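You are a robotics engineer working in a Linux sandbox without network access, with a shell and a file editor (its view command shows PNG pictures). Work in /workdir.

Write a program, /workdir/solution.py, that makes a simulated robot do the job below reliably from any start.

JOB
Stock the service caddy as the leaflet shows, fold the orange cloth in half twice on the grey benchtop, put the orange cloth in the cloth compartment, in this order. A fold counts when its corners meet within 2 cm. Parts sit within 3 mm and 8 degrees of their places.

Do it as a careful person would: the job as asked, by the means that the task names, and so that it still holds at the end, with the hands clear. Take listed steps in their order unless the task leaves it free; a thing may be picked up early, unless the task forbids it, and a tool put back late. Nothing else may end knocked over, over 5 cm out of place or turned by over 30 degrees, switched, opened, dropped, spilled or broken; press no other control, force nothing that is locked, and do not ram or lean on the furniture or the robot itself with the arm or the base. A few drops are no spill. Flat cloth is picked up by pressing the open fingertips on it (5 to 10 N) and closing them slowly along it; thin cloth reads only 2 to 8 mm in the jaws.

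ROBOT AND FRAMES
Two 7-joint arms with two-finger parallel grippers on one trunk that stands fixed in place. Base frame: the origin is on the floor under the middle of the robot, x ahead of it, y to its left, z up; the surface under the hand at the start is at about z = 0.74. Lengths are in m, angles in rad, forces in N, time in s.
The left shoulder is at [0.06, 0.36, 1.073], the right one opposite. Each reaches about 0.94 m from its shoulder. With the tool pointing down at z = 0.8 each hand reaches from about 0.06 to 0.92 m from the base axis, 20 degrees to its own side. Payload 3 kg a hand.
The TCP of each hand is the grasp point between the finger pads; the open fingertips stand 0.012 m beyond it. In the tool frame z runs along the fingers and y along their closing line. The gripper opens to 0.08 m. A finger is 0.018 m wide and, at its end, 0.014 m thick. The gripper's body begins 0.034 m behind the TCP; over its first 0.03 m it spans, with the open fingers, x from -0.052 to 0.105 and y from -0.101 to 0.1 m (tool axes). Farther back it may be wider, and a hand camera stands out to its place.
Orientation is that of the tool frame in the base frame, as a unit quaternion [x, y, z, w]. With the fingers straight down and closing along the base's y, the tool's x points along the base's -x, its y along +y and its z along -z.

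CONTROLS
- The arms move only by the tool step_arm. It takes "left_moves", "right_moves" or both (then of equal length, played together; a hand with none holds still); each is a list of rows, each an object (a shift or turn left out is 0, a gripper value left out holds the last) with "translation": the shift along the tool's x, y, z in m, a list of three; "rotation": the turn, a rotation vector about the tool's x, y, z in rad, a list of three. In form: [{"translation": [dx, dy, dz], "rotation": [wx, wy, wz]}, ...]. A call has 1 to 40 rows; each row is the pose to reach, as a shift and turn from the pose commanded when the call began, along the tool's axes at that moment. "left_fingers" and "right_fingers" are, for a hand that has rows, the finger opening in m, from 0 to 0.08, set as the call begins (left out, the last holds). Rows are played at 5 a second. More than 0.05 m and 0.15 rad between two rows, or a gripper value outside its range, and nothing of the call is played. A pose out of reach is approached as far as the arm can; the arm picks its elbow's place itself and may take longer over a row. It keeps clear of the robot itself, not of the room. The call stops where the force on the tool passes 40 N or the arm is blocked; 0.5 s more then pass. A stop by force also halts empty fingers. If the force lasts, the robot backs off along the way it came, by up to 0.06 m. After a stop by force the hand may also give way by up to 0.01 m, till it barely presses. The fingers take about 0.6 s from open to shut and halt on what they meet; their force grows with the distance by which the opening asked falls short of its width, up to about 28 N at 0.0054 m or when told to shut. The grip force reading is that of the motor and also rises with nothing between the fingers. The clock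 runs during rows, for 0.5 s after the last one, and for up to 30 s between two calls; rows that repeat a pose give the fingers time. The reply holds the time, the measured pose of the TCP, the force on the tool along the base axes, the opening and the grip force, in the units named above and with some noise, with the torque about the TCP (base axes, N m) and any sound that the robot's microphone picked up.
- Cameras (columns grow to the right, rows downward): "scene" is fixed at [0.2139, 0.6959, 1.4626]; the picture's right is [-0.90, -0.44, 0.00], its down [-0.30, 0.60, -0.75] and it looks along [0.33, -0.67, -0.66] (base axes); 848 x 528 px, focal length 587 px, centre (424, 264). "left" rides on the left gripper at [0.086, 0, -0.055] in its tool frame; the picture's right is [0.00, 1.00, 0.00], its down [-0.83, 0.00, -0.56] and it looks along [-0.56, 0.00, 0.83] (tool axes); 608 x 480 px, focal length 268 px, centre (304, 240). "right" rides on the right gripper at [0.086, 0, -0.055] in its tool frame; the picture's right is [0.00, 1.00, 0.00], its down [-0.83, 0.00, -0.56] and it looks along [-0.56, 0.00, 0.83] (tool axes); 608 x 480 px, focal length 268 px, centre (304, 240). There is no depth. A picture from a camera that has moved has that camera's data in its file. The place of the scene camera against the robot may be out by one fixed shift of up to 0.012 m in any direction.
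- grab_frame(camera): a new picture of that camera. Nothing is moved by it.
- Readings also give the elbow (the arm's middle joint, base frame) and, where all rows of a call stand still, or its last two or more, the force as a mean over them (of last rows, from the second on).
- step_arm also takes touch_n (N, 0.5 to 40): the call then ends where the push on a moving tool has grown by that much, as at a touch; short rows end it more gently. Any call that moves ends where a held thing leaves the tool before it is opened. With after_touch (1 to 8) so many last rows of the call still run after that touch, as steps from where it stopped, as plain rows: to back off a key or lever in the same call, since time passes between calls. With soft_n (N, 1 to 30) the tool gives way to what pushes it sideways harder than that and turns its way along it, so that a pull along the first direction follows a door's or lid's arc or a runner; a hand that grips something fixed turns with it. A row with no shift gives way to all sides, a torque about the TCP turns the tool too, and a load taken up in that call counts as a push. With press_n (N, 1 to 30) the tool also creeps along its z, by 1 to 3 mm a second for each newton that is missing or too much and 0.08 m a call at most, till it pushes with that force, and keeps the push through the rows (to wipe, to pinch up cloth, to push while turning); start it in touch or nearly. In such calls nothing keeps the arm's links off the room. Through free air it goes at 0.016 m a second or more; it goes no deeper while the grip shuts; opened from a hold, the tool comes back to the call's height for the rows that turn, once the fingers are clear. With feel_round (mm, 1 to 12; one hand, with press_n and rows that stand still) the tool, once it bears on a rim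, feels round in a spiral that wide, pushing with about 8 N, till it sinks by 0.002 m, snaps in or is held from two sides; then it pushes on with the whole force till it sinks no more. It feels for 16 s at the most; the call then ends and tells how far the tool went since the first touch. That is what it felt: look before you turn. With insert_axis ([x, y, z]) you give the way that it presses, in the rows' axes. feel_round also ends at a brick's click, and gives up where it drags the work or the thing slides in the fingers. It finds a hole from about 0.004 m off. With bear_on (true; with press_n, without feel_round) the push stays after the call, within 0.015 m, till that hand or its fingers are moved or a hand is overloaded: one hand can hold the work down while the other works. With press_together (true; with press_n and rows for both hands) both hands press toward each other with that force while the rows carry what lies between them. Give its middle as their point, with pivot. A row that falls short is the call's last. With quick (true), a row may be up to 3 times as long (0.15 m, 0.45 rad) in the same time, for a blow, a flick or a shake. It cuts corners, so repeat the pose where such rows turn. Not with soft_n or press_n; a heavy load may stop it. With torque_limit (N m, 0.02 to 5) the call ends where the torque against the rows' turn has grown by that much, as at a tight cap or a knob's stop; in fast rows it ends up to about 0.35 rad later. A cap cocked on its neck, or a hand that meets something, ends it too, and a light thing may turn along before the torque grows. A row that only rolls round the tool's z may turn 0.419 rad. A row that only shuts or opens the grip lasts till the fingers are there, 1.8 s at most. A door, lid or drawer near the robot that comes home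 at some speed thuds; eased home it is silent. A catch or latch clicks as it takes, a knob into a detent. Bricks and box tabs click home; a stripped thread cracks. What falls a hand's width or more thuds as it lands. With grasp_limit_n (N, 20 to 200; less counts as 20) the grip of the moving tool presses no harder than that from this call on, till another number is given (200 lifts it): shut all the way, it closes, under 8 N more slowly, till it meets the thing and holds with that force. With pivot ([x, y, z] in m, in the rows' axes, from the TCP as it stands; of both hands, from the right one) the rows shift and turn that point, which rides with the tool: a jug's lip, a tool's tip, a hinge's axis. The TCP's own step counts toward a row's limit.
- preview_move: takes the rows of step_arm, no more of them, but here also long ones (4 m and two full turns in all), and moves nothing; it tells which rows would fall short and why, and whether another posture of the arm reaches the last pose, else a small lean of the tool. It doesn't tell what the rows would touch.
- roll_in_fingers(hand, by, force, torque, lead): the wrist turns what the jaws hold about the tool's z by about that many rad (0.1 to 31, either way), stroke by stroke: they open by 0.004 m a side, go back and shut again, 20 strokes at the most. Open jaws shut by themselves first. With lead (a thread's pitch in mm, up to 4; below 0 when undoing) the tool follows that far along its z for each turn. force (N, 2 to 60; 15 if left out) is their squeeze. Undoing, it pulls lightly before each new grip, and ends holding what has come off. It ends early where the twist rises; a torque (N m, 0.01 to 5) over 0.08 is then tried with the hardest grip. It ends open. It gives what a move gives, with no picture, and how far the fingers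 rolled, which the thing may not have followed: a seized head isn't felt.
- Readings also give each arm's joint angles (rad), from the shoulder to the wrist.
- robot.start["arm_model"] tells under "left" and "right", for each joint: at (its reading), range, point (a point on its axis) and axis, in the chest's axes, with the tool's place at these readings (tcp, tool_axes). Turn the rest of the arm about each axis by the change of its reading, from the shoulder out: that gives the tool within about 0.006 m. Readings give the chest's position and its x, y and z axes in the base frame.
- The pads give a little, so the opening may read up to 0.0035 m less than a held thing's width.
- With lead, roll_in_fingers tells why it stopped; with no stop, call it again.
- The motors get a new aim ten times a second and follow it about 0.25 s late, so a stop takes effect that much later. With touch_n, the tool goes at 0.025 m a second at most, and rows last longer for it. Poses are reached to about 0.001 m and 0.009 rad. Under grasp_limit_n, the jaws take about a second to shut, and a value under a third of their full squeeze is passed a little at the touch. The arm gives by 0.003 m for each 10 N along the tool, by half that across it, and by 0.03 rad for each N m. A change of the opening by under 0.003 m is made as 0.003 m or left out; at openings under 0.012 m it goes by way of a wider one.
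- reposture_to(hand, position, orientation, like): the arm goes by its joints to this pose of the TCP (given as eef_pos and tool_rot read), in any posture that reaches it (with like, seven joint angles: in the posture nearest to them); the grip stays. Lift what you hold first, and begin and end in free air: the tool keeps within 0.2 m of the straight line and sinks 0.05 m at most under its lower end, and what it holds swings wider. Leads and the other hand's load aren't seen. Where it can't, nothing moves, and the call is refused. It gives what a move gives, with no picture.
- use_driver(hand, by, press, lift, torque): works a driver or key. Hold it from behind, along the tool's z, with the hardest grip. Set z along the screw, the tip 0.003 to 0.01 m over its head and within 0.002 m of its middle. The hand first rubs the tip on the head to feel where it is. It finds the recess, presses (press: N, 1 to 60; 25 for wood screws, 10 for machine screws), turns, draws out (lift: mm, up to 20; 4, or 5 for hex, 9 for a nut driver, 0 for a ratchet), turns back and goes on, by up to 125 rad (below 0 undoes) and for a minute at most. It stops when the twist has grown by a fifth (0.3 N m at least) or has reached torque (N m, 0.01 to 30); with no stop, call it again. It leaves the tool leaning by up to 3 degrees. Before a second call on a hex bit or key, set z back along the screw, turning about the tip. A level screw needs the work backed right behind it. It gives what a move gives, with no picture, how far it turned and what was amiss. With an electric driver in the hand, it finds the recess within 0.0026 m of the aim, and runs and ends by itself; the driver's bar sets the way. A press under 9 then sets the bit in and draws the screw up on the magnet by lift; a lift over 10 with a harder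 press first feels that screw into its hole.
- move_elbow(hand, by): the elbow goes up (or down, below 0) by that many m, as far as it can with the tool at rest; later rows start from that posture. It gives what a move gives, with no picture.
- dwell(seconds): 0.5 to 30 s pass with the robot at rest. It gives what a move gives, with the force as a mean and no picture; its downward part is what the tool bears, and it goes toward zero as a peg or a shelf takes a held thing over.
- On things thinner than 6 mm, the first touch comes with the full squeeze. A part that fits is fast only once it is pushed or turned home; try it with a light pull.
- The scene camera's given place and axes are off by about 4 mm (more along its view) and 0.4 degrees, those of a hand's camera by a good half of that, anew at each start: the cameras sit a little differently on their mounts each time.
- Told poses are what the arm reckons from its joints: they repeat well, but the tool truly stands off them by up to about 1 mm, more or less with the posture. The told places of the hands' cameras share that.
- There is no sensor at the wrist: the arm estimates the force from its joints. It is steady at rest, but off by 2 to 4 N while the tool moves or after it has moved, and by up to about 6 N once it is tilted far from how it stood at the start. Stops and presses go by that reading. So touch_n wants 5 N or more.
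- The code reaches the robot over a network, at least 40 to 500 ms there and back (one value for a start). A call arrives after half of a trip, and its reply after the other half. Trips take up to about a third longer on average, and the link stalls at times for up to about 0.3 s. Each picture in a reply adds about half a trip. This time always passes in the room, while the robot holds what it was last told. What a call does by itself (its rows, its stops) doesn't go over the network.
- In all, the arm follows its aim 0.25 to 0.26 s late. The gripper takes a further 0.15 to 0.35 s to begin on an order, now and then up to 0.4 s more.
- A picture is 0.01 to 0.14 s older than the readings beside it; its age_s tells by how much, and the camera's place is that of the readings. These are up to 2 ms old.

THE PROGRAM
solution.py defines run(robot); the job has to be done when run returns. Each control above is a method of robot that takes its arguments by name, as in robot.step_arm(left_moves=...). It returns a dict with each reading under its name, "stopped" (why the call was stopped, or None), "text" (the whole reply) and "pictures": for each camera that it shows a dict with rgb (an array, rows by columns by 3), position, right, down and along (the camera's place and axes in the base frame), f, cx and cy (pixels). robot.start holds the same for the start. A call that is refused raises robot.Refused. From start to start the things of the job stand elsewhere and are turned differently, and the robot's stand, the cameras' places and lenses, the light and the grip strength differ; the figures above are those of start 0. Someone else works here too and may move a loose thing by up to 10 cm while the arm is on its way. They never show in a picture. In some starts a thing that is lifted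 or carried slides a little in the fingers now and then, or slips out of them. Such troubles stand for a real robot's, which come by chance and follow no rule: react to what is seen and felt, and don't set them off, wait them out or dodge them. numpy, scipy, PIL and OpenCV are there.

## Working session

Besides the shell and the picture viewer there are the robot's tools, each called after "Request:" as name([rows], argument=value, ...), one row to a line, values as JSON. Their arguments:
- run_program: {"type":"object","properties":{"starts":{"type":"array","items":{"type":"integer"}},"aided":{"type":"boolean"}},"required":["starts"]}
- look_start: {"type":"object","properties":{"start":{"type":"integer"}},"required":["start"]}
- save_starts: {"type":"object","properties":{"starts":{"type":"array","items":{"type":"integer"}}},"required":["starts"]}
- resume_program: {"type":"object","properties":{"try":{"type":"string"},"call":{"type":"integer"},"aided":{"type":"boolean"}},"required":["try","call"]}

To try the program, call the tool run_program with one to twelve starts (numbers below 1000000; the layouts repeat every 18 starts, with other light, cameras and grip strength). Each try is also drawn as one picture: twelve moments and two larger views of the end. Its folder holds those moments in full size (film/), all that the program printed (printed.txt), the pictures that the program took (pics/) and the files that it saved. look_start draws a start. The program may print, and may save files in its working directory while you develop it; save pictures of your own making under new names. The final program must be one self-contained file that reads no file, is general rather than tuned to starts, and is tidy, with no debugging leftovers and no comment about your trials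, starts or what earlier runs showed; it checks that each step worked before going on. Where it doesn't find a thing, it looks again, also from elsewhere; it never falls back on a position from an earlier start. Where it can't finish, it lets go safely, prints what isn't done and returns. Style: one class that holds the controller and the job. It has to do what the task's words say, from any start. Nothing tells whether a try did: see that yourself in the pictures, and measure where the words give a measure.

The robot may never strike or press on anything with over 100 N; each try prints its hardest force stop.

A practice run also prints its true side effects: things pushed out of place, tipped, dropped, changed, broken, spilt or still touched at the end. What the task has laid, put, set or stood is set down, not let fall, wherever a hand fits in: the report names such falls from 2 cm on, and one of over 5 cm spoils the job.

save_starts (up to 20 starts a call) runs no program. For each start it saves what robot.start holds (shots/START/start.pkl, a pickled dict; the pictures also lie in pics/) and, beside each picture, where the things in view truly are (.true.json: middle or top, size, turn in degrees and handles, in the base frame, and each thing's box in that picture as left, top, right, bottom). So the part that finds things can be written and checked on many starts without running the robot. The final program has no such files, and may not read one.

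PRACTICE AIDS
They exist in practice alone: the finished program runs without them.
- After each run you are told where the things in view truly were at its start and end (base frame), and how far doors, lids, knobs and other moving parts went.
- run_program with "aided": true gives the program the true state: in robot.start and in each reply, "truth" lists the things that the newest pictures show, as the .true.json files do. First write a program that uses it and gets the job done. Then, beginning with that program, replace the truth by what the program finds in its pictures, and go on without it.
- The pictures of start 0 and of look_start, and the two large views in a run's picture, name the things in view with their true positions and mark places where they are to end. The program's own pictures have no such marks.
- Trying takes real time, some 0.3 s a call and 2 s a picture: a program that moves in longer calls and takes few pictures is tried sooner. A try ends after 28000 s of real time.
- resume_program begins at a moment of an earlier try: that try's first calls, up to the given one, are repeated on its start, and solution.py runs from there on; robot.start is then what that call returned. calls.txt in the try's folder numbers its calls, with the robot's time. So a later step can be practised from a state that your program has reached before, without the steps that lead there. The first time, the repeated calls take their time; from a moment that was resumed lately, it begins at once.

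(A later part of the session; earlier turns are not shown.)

```bash
cd /workdir; ls; ls src dev; wc -l src/*; cat solution.py
```

```text
dev
pics
runs
shots
solution.py
src
src_047
start0
dev:
__pycache__
ba.py
base.py
build.sh
c1.py
cl.py
cs.py
dm.py
draw.py
ev.py
final.py
full.py
g1.py
g2.py
g3.py
geo.pkl
harness.py
held.py
hg.py
hs.py
job.py
last.sh
lf.py
mont.py
oc.sh
old_c_see.txt
old_c_see_044.txt
old_f_cloth.txt
old_f_cloth_044.txt
pairs.py
pick.py
rounds.py
seat.py
sheet.py
show.py
stops.py
sum.py
t1.py
t2.py
t3.py
t4.py
t5.py
t6.py
t7.py
v1.py
v2.py
v3.py
v4.py
v5.py
v6.py
v7.py
v8.py
v9.py
x1.py
x2.py
x3.py
x4.py
x5.py
y1.py

src:
a_head.py
b_geom.py
c_see.py
d_ctrl.py
e_parts.py
f_cloth.py
z_run.py
   104 src/a_head.py
   240 src/b_geom.py
   415 src/c_see.py
   281 src/d_ctrl.py
   482 src/e_parts.py
   504 src/f_cloth.py
    36 src/z_run.py
  2062 total
import sys; sys.path.insert(0,'/workdir/dev')
from full import *
def run(robot): whole(robot,2600)
```

```bash
cd /workdir; cat src/f_cloth.py
```

```text
    # ------------------------------------------------------------ handling the cloth

    def free_top(self):
        """The corners (near right, far left) of the benchtop between its edges, the leaflet and the caddy."""
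        foot = carry(self.leaflet, lattice([0], [-LEAFLET_WIDTH / 2, LEAFLET_WIDTH / 2], [0]))[:, 0].mean()
        right = carry(self.caddy, rectangle(CADDY_SIZE))[:, 1].max()
        near, left, _ = carry(self.bench, [-BENCH_SIZE[0] / 2, BENCH_SIZE[1] / 2, 0])
        return np.array([near, right]), np.array([min(foot, near + 0.42), left])

    def over(self, spot, height=0.0):
        """The TCP's place when the fingertips are this high over a spot of the bench."""
        return np.r_[spot[:2], self.table + FINGERTIP + height]

    def aloof(self, poses):
        """Poses above these, from which the hands come to them and to which they withdraw."""
        aside = 0.08 * (len(poses) - 1)
        return kept_apart({hand: pose_at(self.over(pose[:2] + [0, SIDE[hand] * aside], 0.16), pose[3])
                           for hand, pose in poses.items()})

    def passable(self, stops, margin=0.005):
        """Whether the hands can go through these poses without coming near the room or each other."""
        for a, b in zip(stops, stops[1:]):
            count = max(steps_between(a[hand], b[hand], 0.03, 0.25) for hand in a)
            tracks = {hand: np.linspace(a[hand], b[hand], count + 1)[1:] for hand in a}
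            if any(self.clearance(hand, track, PINCH, "cloth", True) < margin for hand, track in tracks.items()):
                return False
            if len(a) > 1 and any(arms_gap(dict(zip(tracks, poses))) < 0.02 for poses in zip(*tracks.values())):
                return False
        return True

    def follow(self, stops, step=0.04, **options):
        """Take the hands through a list of poses by hand. True if they arrive."""
        return (self.move({hand: [stop[hand] for stop in stops] for hand in stops[0]}, step, **options)
                and all(self.near(hand, pose, 0.008) for hand, pose in stops[-1].items()))

    def outline(self, views, height=0.002):
        """The outline of the orange patch that the views show at a height over the bench; None if there is none."""
        parts = [carry(self.places[thing.name], thing.points) for thing in PARTS if thing.name in self.stocked]
        self.cloth_views = [without(view, parts) for view in views]
        low, high = self.free_top()
        axes = [np.arange(a, b, 0.001) for a, b in zip(low - [0.02, 0.24], high + [0.1, 0.06])]
        spots = lattice(*axes, [self.table + height])
        shown = np.fmin.reduce([sample(likeness(view, "orange"), pixels(view, spots)) for view in self.cloth_views])
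        return traced(shown.reshape(len(axes[0]), -1) > 0.5, spots[0, :2], 0.001)

    def unwind(self, hand):
        """Bring an arm whose shoulder has wound up back to the posture it began in."""
        first = np.array(self.robot.start[hand + "_joint angles"])
        for _ in range(2):
            joints = np.array(self.reading[hand + "_joint angles"])
            if (np.abs(joints - first)[:3] < (1.1, 0.6, 1.1)).all():
                return
            try:
                self.reading = self.robot.reposture_to(hand=hand, position=self.reading[hand + "_eef_pos"],
                                                       orientation=self.reading[hand + "_tool_rot"], like=first.tolist())
            except self.robot.Refused:
                self.raise_elbow(hand)
            self.log("unwound", hand, joints, self.reading[hand + "_joint angles"], self.pose(hand), self.reading["stopped"])

    def overview(self):
        """Pictures of the free benchtop from both hands."""
        low, high = self.free_top()
        goals = {hand: viewing(np.r_[(low + high) / 2 + [0, SIDE[hand] * 0.16], self.table], 0.36, 0, -0.25) for hand in HANDS}
        risen = {hand: shifted(self.pose(hand), UP * max(0, self.table + 0.17 - self.pose(hand)[2])) for hand in HANDS}
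        self.follow([risen, goals], grips={hand: PINCH for hand in HANDS})
        for hand in HANDS:
            if self.pose(hand)[2] > self.table + 0.2:
                self.unwind(hand)
        return [self.look(hand) for hand in HANDS]

    def see_compartment(self):
        """Look down on the caddy. Returns the outline of the cloth there; None if it is not there."""
        middle = carry(self.caddy, np.r_[COMPARTMENT_MIDDLE, 0])
        poses = [at_ease("right", viewing(middle, distance, 0, -0.45)) for distance in (0.26, 0.3, 0.35)]
        view = self.view_from("right", poses)
        if view is None:
            return None
        self.find_sockets(view)
        return self.outline([view], 0.012)

    def see_cloth(self):
        """The outline of the cloth, wherever it lies; None if it is not to be seen."""
        ring = self.outline(self.overview())
        return self.see_compartment() if ring is None else ring

    def pinch_options(self, hand, spot, yaw):
        """The ways to pinch at a spot that the room allows, the best first: upright and with this yaw."""
        reach, found = spot - SHOULDER[hand][:2], []
        for turn, pitch in itertools.product(np.arange(-8, 8) * math.pi / 8, (0, 0.2, 0.4, 0.55, -0.2, -0.35)):
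            pose = tool_pose(hand, tool_place(pose_at(self.over(spot), yaw + turn, pitch)))
            twist = SIDE[hand] * (pose[3] - 0.6 * heading(reach)) + 0.4
            tips = carry(tool_place(pose), np.vstack(fingers(PINCH, np.zeros((1, 3)))))
            if (abs(twist) < 1.9 and self.edge_distance(tips).min() > 0
                    and self.clearance(hand, [pose, shifted(pose, UP * 0.03)], PINCH, "cloth") > 0.008):
                cost = abs(wrap(turn, 0, math.pi)) + 2 * abs(pitch) + 0.3 * abs(twist) + 3 * np.linalg.norm(reach)
                found.append(Bag(hand=hand, pose=pose, cost=cost, balls=hand_balls(hand, pose)))
        return sorted(found, key=lambda option: option.cost)

    def pinch_poses(self, holds):
        """The best poses, by hand, to pinch the cloth at one or two spots; None if there are none."""
        choices = []
        for hands in itertools.permutations(HANDS, len(holds)):
            if sum(SIDE[hand] * spot[1] for hand, (spot, _) in zip(hands, holds)) > -0.04 or len(holds) == 1:
                choices += itertools.product(*[self.pinch_options(hand, *hold) for hand, hold in zip(hands, holds)])
        choices = (choice for choice in sorted(choices, key=lambda options: sum(option.cost for option in options))
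                   if len(choice) == 1 or gap_between(choice[0].balls, choice[1].balls) > ELBOW_ROOM)
        for choice in itertools.islice(choices, 8):
            poses = {option.hand: option.pose for option in choice}
            if self.passable([{hand: self.pose(hand) for hand in poses}, self.aloof(poses), lifted(poses, 0.03)]):
                return poses
        return None

    def pinch(self, poses, opening):
        """Pinch the cloth up with these hands. If one of them misses it, all let go."""
        for hand in set(HANDS) - set(poses):
            self.park(hand)
        taken = self.follow([self.aloof(poses), lifted(poses, 0.03)], grips={hand: opening for hand in poses})
        for hand, pose in poses.items():
            taken = taken and (self.gather(hand, pose, opening) or self.gather(hand, pose, PINCH + 0.014))
        if not taken:
            self.release(list(poses))
        return taken

    def holds_cloth(self, hand):
        return 0.0005 < self.opening(hand) < 0.015

    def gather(self, hand, pose, opening):
        """Press the open fingertips on the cloth and close them along it. True if they hold it well."""
        if abs(self.opening(hand) - opening) > 0.005:
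            self.move({hand: [shifted(pose, UP * 0.03)]}, 0.015)
            self.grip({hand: opening}, 4)
        self.move({hand: [shifted(pose, UP * 0.003)]}, 0.005, touch_n=10)
        self.grip({hand: opening}, 3, press_n=CLOTH_PRESS)
        self.grip({hand: 0}, 2, press_n=CLOTH_PRESS)
        if self.reading["stopped"]:
            self.grip({hand: 0})
        return self.holds_cloth(hand) and self.opening(hand) > 0.001

    def release(self, hands, opening=PINCH):
        """Open the fingers, high enough for their tips to clear the bench, and withdraw them."""
        poses = {hand: self.pose(hand) for hand in hands}
        sunk = {hand: self.table + 0.002 - carry(tool_place(pose), np.vstack(fingers(opening, PAD)))[:, 2].min()
                for hand, pose in poses.items()}
        self.move({hand: [shifted(pose, UP * max(0, sunk[hand]))] * 4 for hand, pose in poses.items()},
                  grips={hand: opening for hand in hands})
        low = max(pose[2] for pose in poses.values()) < self.table + 0.12
        self.follow([lifted(poses, 0.025), lifted(poses, 0.05)] + ([self.aloof(poses)] if low else []))

    def lead(self, stops, step=0.025):
        """Take the cloth through a list of poses by hand. True if all these hands arrive with it."""
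        return self.follow(stops, step) and all(self.holds_cloth(hand) for hand in stops[0])

    def keep_hold(self):
        """After a mishap, hang the cloth high from the hand that holds it best. Returns that hand, or None."""
        holder = max(filter(self.holds_cloth, HANDS), key=self.opening, default=None)
        for hand in HANDS:
            if hand != holder and self.opening(hand) < 0.015:
                self.release([hand])
        if holder is not None:
            self.park(OTHER[holder])
            pose = self.pose(holder)
            high = at_ease(holder, pose_at(self.over(pose, 0.41), pose[3]))
            self.follow([{holder: shifted(pose, UP * min(0.1, high[2] - pose[2]))}, {holder: high}], 0.025)
        return holder

    def hang(self, hands, bulk, spot, length, yaw=None, slack=0.03):
        """Peel the held cloth off the bench from over its bulk, till it hangs free over the spot."""
        start = {hand: self.pose(hand) for hand in hands}
        middle = np.mean([pose[:2] for pose in start.values()], axis=0)
        turn = wrap(math.pi / 2 - heading(start["left"] - start["right"])) if len(hands) > 1 else 0.0
        bulk = np.clip(bulk, *[corner + inset for corner, inset in zip(self.free_top(), (0.1, -0.1))])
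        course = np.array([np.r_[middle, 0.02, 0], np.r_[(middle + bulk) / 2, 0.3 * length, 0.2],
                           np.r_[(middle + 3 * bulk) / 4, 0.6 * length, 0.5],
                           np.r_[(bulk + spot) / 2, 0.9 * length, 0.8], np.r_[spot, length, 1]])
        stops = [lifted(start, 0.02)]
        for x, y, height, share in subdivided(course, 3):
            poses = {}
            for hand, pose in start.items():
                goal = SIDE[hand] * np.clip(SIDE[hand] * (pose[3] + turn), -2.0, 0.9) if yaw is None else yaw
                offset = carry(place((x, y, 0), share * turn), np.r_[(pose[:2] - middle) * (1 - slack * share), 0])
                poses[hand] = pose_at(self.over(offset, height), pose[3] + share * (goal - pose[3]),
                                      *pose[4:] * max(0, 1 - 3 * share))
            stops.append(kept_apart(poses))
        return self.lead(stops + stops[-1:] * 6)

    def trail(self, hand, start, way, course):
        """Take the cloth by one hand from a spot this way through a course of (distance, height), and let it go."""
        yaw = -SIDE[hand] * 0.6
        laid = self.lead([{hand: at_ease(hand, pose_at(self.over(start + distance * np.array(way), height), yaw))}
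                          for distance, height in course], 0.02)
        self.release([hand])
        return laid

    def take_cloth(self, plans):
        """Pinch the cloth as the first of these plans that the room allows has it. Returns that plan, or None."""
        for plan in plans:
            poses = self.pinch_poses(plan.holds)
            if poses is not None:
                plan.hands = list(poses)
                self.log("PLAN", plan)
                return plan if self.pinch(poses, TUNE.pinch if plan.kind == 'middle' else PINCH) else None
        return None

    def tip_plans(self, ring, way=(0, 0), inset=0.023):
        """Single spots to pinch: first the tips that are sharp, stick out and lie this way."""
        def merit(tip):
            out = ring[tip[0]] - ring.mean(0)
            return 3 * np.linalg.norm(out) + 5 * out @ way - 0.5 * max(0.0, tip[1] - 1.6) + 0.1 * self.chance.normal()

        indices = [index for index, _ in sorted(tips_of(ring), key=merit, reverse=True)] + list(range(0, len(ring), 30))
        return [Bag(kind="tip", holds=[tip_hold(ring, index, inset)]) for index in indices]

    def shift_cloth(self):
        """Lift the cloth off whatever it may hide, and heap it up on the freest spot of the bench."""
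        ring = self.see_cloth()
        plan = None if ring is None else self.take_cloth(self.tip_plans(ring))
        if plan is None:
            return False
        (hand,), bulk, (low, high) = plan.hands, ring.mean(0), self.free_top()
        spots = block(np.r_[low + 0.13, self.table + 0.02], np.r_[high - [0.1, 0.13], self.table + 0.02], 0.01)
        spot = spots[np.argmax(np.minimum(self.room(spots), np.linalg.norm(spots[:, :2] - bulk, axis=1) - 0.09))]
        if self.hang([hand], bulk, bulk, 0.395, -SIDE[hand] * 0.6) or self.keep_hold():
            start = self.pose(hand)[:2]
            self.trail(hand, start, spot[:2] - start, ((0, 0.45), (1, 0.45), (1, 0.25), (1, 0.05)))
        self.mishap, self.refuted = True, []
        return True

    # ------------------------------------------------------------ opening the cloth

    def opening_plans(self, ring, done):
        """The ways to get on with the cloth after the steps done, the best first.

        Hung from a tip, the cloth trails a corner. Hung taut between two hands and combed, it
        trails a corner or a whole hem. Once it lies flat from a hem to its middle, it can be folded.
        """
        last, plans = done[-1], []
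        openness = signed_area(ring) / CLOTH_SIDE**2
        if last in ("stocking", "mishap") and openness < 0.45:
            return self.tip_plans(ring, self.chance.normal(size=2))
        if last in ("second fold", "stowing"):
            return self.tip_plans(ring, (-1, -1), 0.045)
        hem, (low, high) = near_hem(ring), self.free_top()
        flat = min(0.235, high[0] - low[0] - 0.08) - 0.025 * max(0, done[-3:].count("hem") - 1)
        holds = middle_holds(ring, hem, flat) if hem.neat and openness > 0.6 else None
        if holds is not None:
            plans.append(Bag(kind="middle", hem=hem, holds=holds))
        if hem.whole and last not in HANDS and done[-3:] != ["hem"] * 3:
            holds = hem_holds(hem, 0.034 if openness < 0.55 else HEM_INSET)
            inward = hem.along * max(0, 0.014 - self.edge_distance(np.r_[holds[0][0], 0]))
            plans.append(Bag(kind="hem", hem=hem, holds=[(holds[0][0] + inward, holds[0][1]), holds[1]]))
        patience = 2 if openness < 0.5 else 5
        if any(step not in ("pair", "hem") for step in done[-patience:]) and done[-3:] != ["hem"] * 3:
            plans += [Bag(kind="pair", holds=[tip_hold(ring, index) for index in pair])
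                      for pair in tip_pairs(ring, (0, SIDE[last] / 10) if last in HANDS else (-1, 0))[:8]]
        return plans + self.tip_plans(ring)

    def hanging_spot(self, hand):
        """Where the cloth hangs from this hand before it is drawn across the bench."""
        low, high = self.free_top()
        return np.array([max(0.42, low[0] + 0.15), high[1] - 0.04 if hand == "left" else low[1] + 0.05])

    def draw_out(self, hand):
        """Lay the cloth that hangs from one hand across the bench: its lowest corner trails."""
        return self.trail(hand, self.hanging_spot(hand), (0, -SIDE[hand]), ((0, 0.395),) + DRAW_OUT)

    def abreast(self, middle, width, course):
        """Poses for the hands side by side, through a course of (distance from the near edge, height)."""
        edge = self.free_top()[0][0]
        yaws = {hand: self.pose(hand)[3] for hand in HANDS}
        return [kept_apart({hand: pose_at(self.over((edge + distance, middle + SIDE[hand] * width / 2), height), yaws[hand])
                            for hand in HANDS}) for distance, height in course]

    def lay_out(self, bulk, widest):
        """Hang the cloth taut between the hands, comb it over the bench's near edge and lay it down."""
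        low, high = self.free_top()
        middle = np.clip(0, low[1] + 0.28, high[1] - 0.24)
        if not self.hang(HANDS, bulk, np.array([low[0] + HANGING[0], middle]), HANGING[1]):
            return False
        taut = not self.follow(self.abreast(middle, widest, [HANGING]), 0.005, touch_n=7)
        width = self.pose("left")[1] - self.pose("right")[1] - 0.01 * taut
        self.log("#s%.0f" % (1e3 * width))
        if not all(self.holds_cloth(hand) for hand in HANDS):
            return False
        for end in np.arange(0.3, 0.15, -0.01):
            level = end - 0.08 if width > CLOTH_SIDE + 0.02 else np.clip(end, 0.2, 0.22)
            laying = self.abreast(middle, width, ((level, 0.12), (min(level + 0.05, end), 0.06), (end, 0.008)))
            if self.passable(laying, 0.015):
                break
        if not self.lead(self.abreast(middle, width, (HANGING,) + COMB) + laying):
            return False
        self.release(HANDS)
        return True

    def open_cloth(self, ring, done):
        """Work the cloth open by one step, or fold it if it lies flat. Returns the name of that step."""
        plan, bulk = self.take_cloth(self.opening_plans(ring, done)), ring.mean(0)
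        if plan is None:
            return "mishap"
        spots, hand = np.array([spot for spot, _ in plan.holds]), plan.hands[0]
        if plan.kind == "middle":
            return "first fold" if self.fold_once(spots.mean(0)) else "mishap"
        if plan.kind == "tip":
            hung = self.hang([hand], bulk, self.hanging_spot(hand), 0.395, -SIDE[hand] * 0.6)
            return hand if hung and self.draw_out(hand) else "mishap"
        widest = math.dist(*spots) + CLOTH_SIDE - plan.hem.width if plan.kind == "hem" else 0.38
        return plan.kind if self.lay_out(bulk, widest) else "mishap"

    # ------------------------------------------------------------ folding and stowing the cloth

    def fold_once(self, bulk):
        """Lift the cloth by its middle and lay it down toward the robot, along the bench's left edge."""
        low, high = self.free_top()
        middle, depth = high[1] + JUT - CLOTH_SIDE / 2, min(0.3, high[0] - low[0] - 0.035)
        course = np.add(LAY_DOUBLED, (depth, 0))
        if not (self.hang(HANDS, bulk, np.array([low[0] + depth, middle]), course[0, 1], slack=0.01)
                and self.lead(self.abreast(middle, CLOTH_SIDE - 2 * HEM_INSET - 0.004, course), 0.02)):
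            return False
        self.release(HANDS)
        return True

    def crosswise(self, start, way, course, about=False):
        """Poses for the left hand's fingertips from a spot this way through a course of (distance, height, roll).

        Its camera is on the robot's side, unless the hand is turned about.
        """
        yaw, sign = heading(square_to(way)) - math.pi * about, -1 if about else 1
        return [{"left": backed(pose_at(np.r_[start + distance * way, self.table + height], yaw, 0, sign * roll), FINGERTIP)}
                for distance, height, roll in course]

    def clamp(self, corners, share, about=False):
        """Clamp all layers of the folded cloth where it stands over the bench's left edge, with the left hand level.

        share is how far along its left side. Returns the spot of the bench's edge, the way into the cloth
        and the length that is clamped; None if it fails.
        """
        end, way = corners[0] + share * (corners[1] - corners[0]), unit(corners[2] - corners[1])
        jut = -self.edge_distance(np.r_[end, 0])
        self.log("#jut %.0f" % (1e3 * jut))
        if not 0.002 < jut - CLAMP_GAP < 0.034:
            return None
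        edge, level = end + jut * way, -math.pi / 2
        approach = self.crosswise(edge, way, ((-0.1, 0.22, -0.8), (-0.065, 0.032, level), (-0.045, 0, level)), about)
        self.park("right")
        if self.follow(approach, grips={"left": 0.07}):
            for gap in (CLAMP_GAP, CLAMP_GAP + 0.003):
                if not self.follow(self.crosswise(edge, way, [(-gap, 0, level)] * 2, about), 0.01, touch_n=12):
                    break
                self.grip({"left": 0})
                self.log("#w%.1f" % (1e3 * self.opening("left")))
                if self.holds_cloth("left") and not self.reading["stopped"]:
                    return Bag(end=end, edge=edge, way=way, leaf=jut - gap)
                self.grip({"left": 0.07})
        self.follow(approach[::-1])
        return None

    def clamped_length(self, view):
        """How far the cloth reaches in between the left hand's fingers, as the view shows it beside them."""
        spots = carry(self.tool("left"), lattice([-0.02, -0.016, 0.016, 0.02], [0], FINGERTIP - np.arange(0.0005, 0.04, 0.001)))
        return 0.04 * np.mean(sample(likeness(view, "orange"), pixels(view, spots)) > 0.5)

    def fold_again(self, corners):
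        """Draw the oblong's left half off the bench and turn it over onto the right half. True if it was let go there."""
        hold = self.clamp(corners, 0.42)
        if hold is None or not self.lead(self.crosswise(hold.edge, hold.way, DRAG), 0.015):
            return False
        watching = viewing(np.r_[hold.edge + 0.02 * hold.way, self.table], 0.29, math.pi / 2, 0.2)
        self.travel("right", at_ease("right", watching), 0.08)
        distance, height, roll = DRAG[-1]
        missing = 0.025
        for _ in range(4):
            distance -= missing
            if not self.lead(self.crosswise(hold.edge, hold.way, [(distance, height, roll)] * 2), 0.01):
                return False
            view = self.look("right")
            ring = self.outline([view])
            if ring is None:
                return False
            near, far = [corner_of(ring, (x, -1)).tip for x in (-0.7, 0.7)]
            missing = min(0.03, self.edge_distance(np.r_[(near + far) / 2, 0]) + JUT - HALF - 0.002)
            self.log("#j%.0f L%.0f" % (1e3 * (JUT - missing), 1e3 * self.clamped_length(view)))
            if missing < 0.005:
                break
        self.park("right")
        way = square_to(unit(near - far))
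        target = far - math.dist(hold.end, corners[0]) * square_to(way) - (self.clamped_length(view) - TUNE.over) * way
        if not self.lead(self.crosswise(hold.edge, hold.way, [(-0.03, 0.125, -0.4)]) + self.crosswise(target, way, TURN_OVER), 0.02):
            return False
        self.grip({"left": 0.05}, 4)
        pose = self.pose("left")
        self.move({"left": [backed(pose, 0.03), shifted(backed(pose, 0.05), UP * 0.08)]}, 0.02)
        return True

    def hand_over(self, hold):
        """Hang the clamped square from the left hand, and take it by its side with the right. True if that holds it."""
        low, high = self.free_top()
        top = pose_at((max(0.42, low[0] + 0.13), min(0.03, high[1] - 0.2), self.table + 0.27), -math.pi / 2, 0.15)
        if not self.lead(self.crosswise(hold.edge, hold.way, PEEL, TUNE.about) + [{"left": top}] * 2, 0.02):
            return False
        side = carry(tool_place(top), [CLAMP_DEPTH - HALF / 2, 0, FINGERTIP - hold.leaf + HALF / 2])
        taking = backed(pose_at(side, math.pi / 2, math.pi / 2 - top[4]), FINGERTIP)
        before = pose_at(backed(taking, 0.1)[:3] + [0, -0.05, 0.03], math.pi / 2, 0.6)
        if not (self.follow([{"right": before}, {"right": backed(taking, 0.07)}], grips={"right": 0.08})
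                and self.follow([{"right": taking}] * 2, 0.015)):
            return False
        self.grip({"right": 0})
        self.log("#w%.1f" % (1e3 * self.opening("right")))
        if not self.holds_cloth("right"):
            return False
        self.grip({"left": 0.05}, 4)
        self.follow([{"left": shifted(top, UP * 0.04)}, {"left": shifted(top, [0, 0.2, 0.08])}])
        return self.lead([{"right": pose_at(taking[:3], math.pi / 2)}] * 3)

    def stow(self, corners):
        """Trail the square over the caddy's wall into the compartment. True if it was let go there."""
        self.see_compartment()
        hold = self.clamp(corners, 0.5, TUNE.about)
        if hold is None or not self.hand_over(hold):
            return False
        poses = [pose_at(self.over(carry(self.caddy, np.r_[np.add(COMPARTMENT_MIDDLE, (0, distance)), 0]), height),
                         heading(self.caddy[:2, 0]), 0, roll) for distance, height, roll in STOW]
        if not self.lead([{"right": at_ease("right", pose)} for pose in poses], 0.02):
            return False
        self.release(["right"], 0.03)
        return True

    def pat(self, tip, inward):
        """Press down the loose corner of the square with the shut right hand."""
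        above, behind, on, sunk = [at_ease("right", pose_at(self.over(tip + inset * inward, height), 0.6))
                                   for inset, height in ((0.03, 0.07), (0.028, 0.028), (0.018, 0.016), (0.018, 0.002))]
        self.park("left")
        if self.travel("right", above, 0.0):
            self.move({"right": [behind, on]}, 0.01)
            self.move({"right": [sunk]}, 0.004, touch_n=6)
            self.grip({"right": 0}, 3, press_n=5)
            self.move({"right": [shifted(on, UP * 0.05)]}, 0.01)
        self.grip({"right": PINCH}, 3)

    def smoothed(self, see, corner):
        """The outline that see() gives once the square's loose corner has been patted down."""
        ring = see()
        square = None if ring is None else oblong_of(ring, HALF)
        if square is None:
            return ring
        self.pat(square.corners[corner], (square.corners[corner - 2] - square.corners[corner]) / HALF)
        return see()

    def folded_once(self, ring, lenience):
        """The corners of the cloth if it lies smooth and its halves meet; else None."""
        oblong = oblong_of(ring, CLOTH_SIDE)
        if oblong is None:
            return None
        rough = roughness(self.cloth_views[0], oblong.corners, self.table + 0.003, np.array([0.012, 0.012, 0.037, 0.012]))
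        faults = np.abs(np.r_[oblong.excess[::2] / 0.007, oblong.lack[3] / 0.009, oblong.slant / 0.0065, rough / 0.065])
        self.log("#q", faults.round(1).tolist())
        return oblong.corners if faults.max() < lenience else None

    def folded_twice(self, ring, corner, lenience, droop=0.0):
        """The corners of the cloth if it lies as a neat square, with its own corners at this one; else None.

        droop is how much shorter it may look for hanging over the bench's left edge.
        """
        square = None if ring is None else oblong_of(ring, HALF)
        if square is None:
            return None
        rough = roughness(self.cloth_views[0], square.corners, self.table + 0.006, np.full(4, 0.012))
        excess = square.excess - np.clip(square.excess, [0, -droop, 0, -droop], 0)
        faults = np.abs(np.r_[excess / 0.011, square.lack[corner] / 0.01, rough / 0.17])
        self.log("#q", faults.round(1).tolist())
        return square.corners if faults.max() < lenience else None

    def stowed(self, lenience):
        """Whether a look from above shows the cloth as a neat square inside its compartment."""
        ring = self.smoothed(self.see_compartment, 2 - TUNE.about)
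        if self.folded_twice(ring, 2 - TUNE.about, lenience) is None:
            return False
        local = carry(np.linalg.inv(self.caddy), np.c_[ring, np.full(len(ring), self.table)])
        return np.abs(local[:, :2] - COMPARTMENT_MIDDLE).max() < COMPARTMENT_SIZE / 2 + 0.002

    def pack_cloth(self, done=None):
        """Fold the cloth twice and stow it. Where a step has not come out right, the folding begins anew."""
        bench, share = refine(self.overview(), self.bench, bench_outline, (0.003, 0.003, 0, 0, 0, 0.005), (4, 2, 1.5), True)
        if share > 0.5:
            self.bench = bench
        done = done or ["stocking"]
        for _ in range(150):
            ring = self.smoothed(self.see_cloth, 3) if done[-1] == "second fold" else self.see_cloth()
            if ring is None:
                raise RuntimeError("the cloth is not to be seen")
            lenience = 1 + 0.08 * max(0, done.count(done[-1]) - 2)
            oblong = self.folded_once(ring, lenience) if done[-1] == "first fold" else None
            square = self.folded_twice(ring, 3, lenience, 0.014) if done[-1] == "second fold" else None
            if oblong is not None:
                done.append("second fold" if self.fold_again(oblong) else "mishap")
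            elif square is not None:
                done.append("stowing")
                if self.stow(square) and self.stowed(lenience):
                    return
            else:
                done.append(self.open_cloth(ring, done))
            holder = self.keep_hold()
            if holder is not None:
                done.append(holder if self.draw_out(holder) else "mishap")
        raise RuntimeError("the cloth could not be folded and stowed")
```

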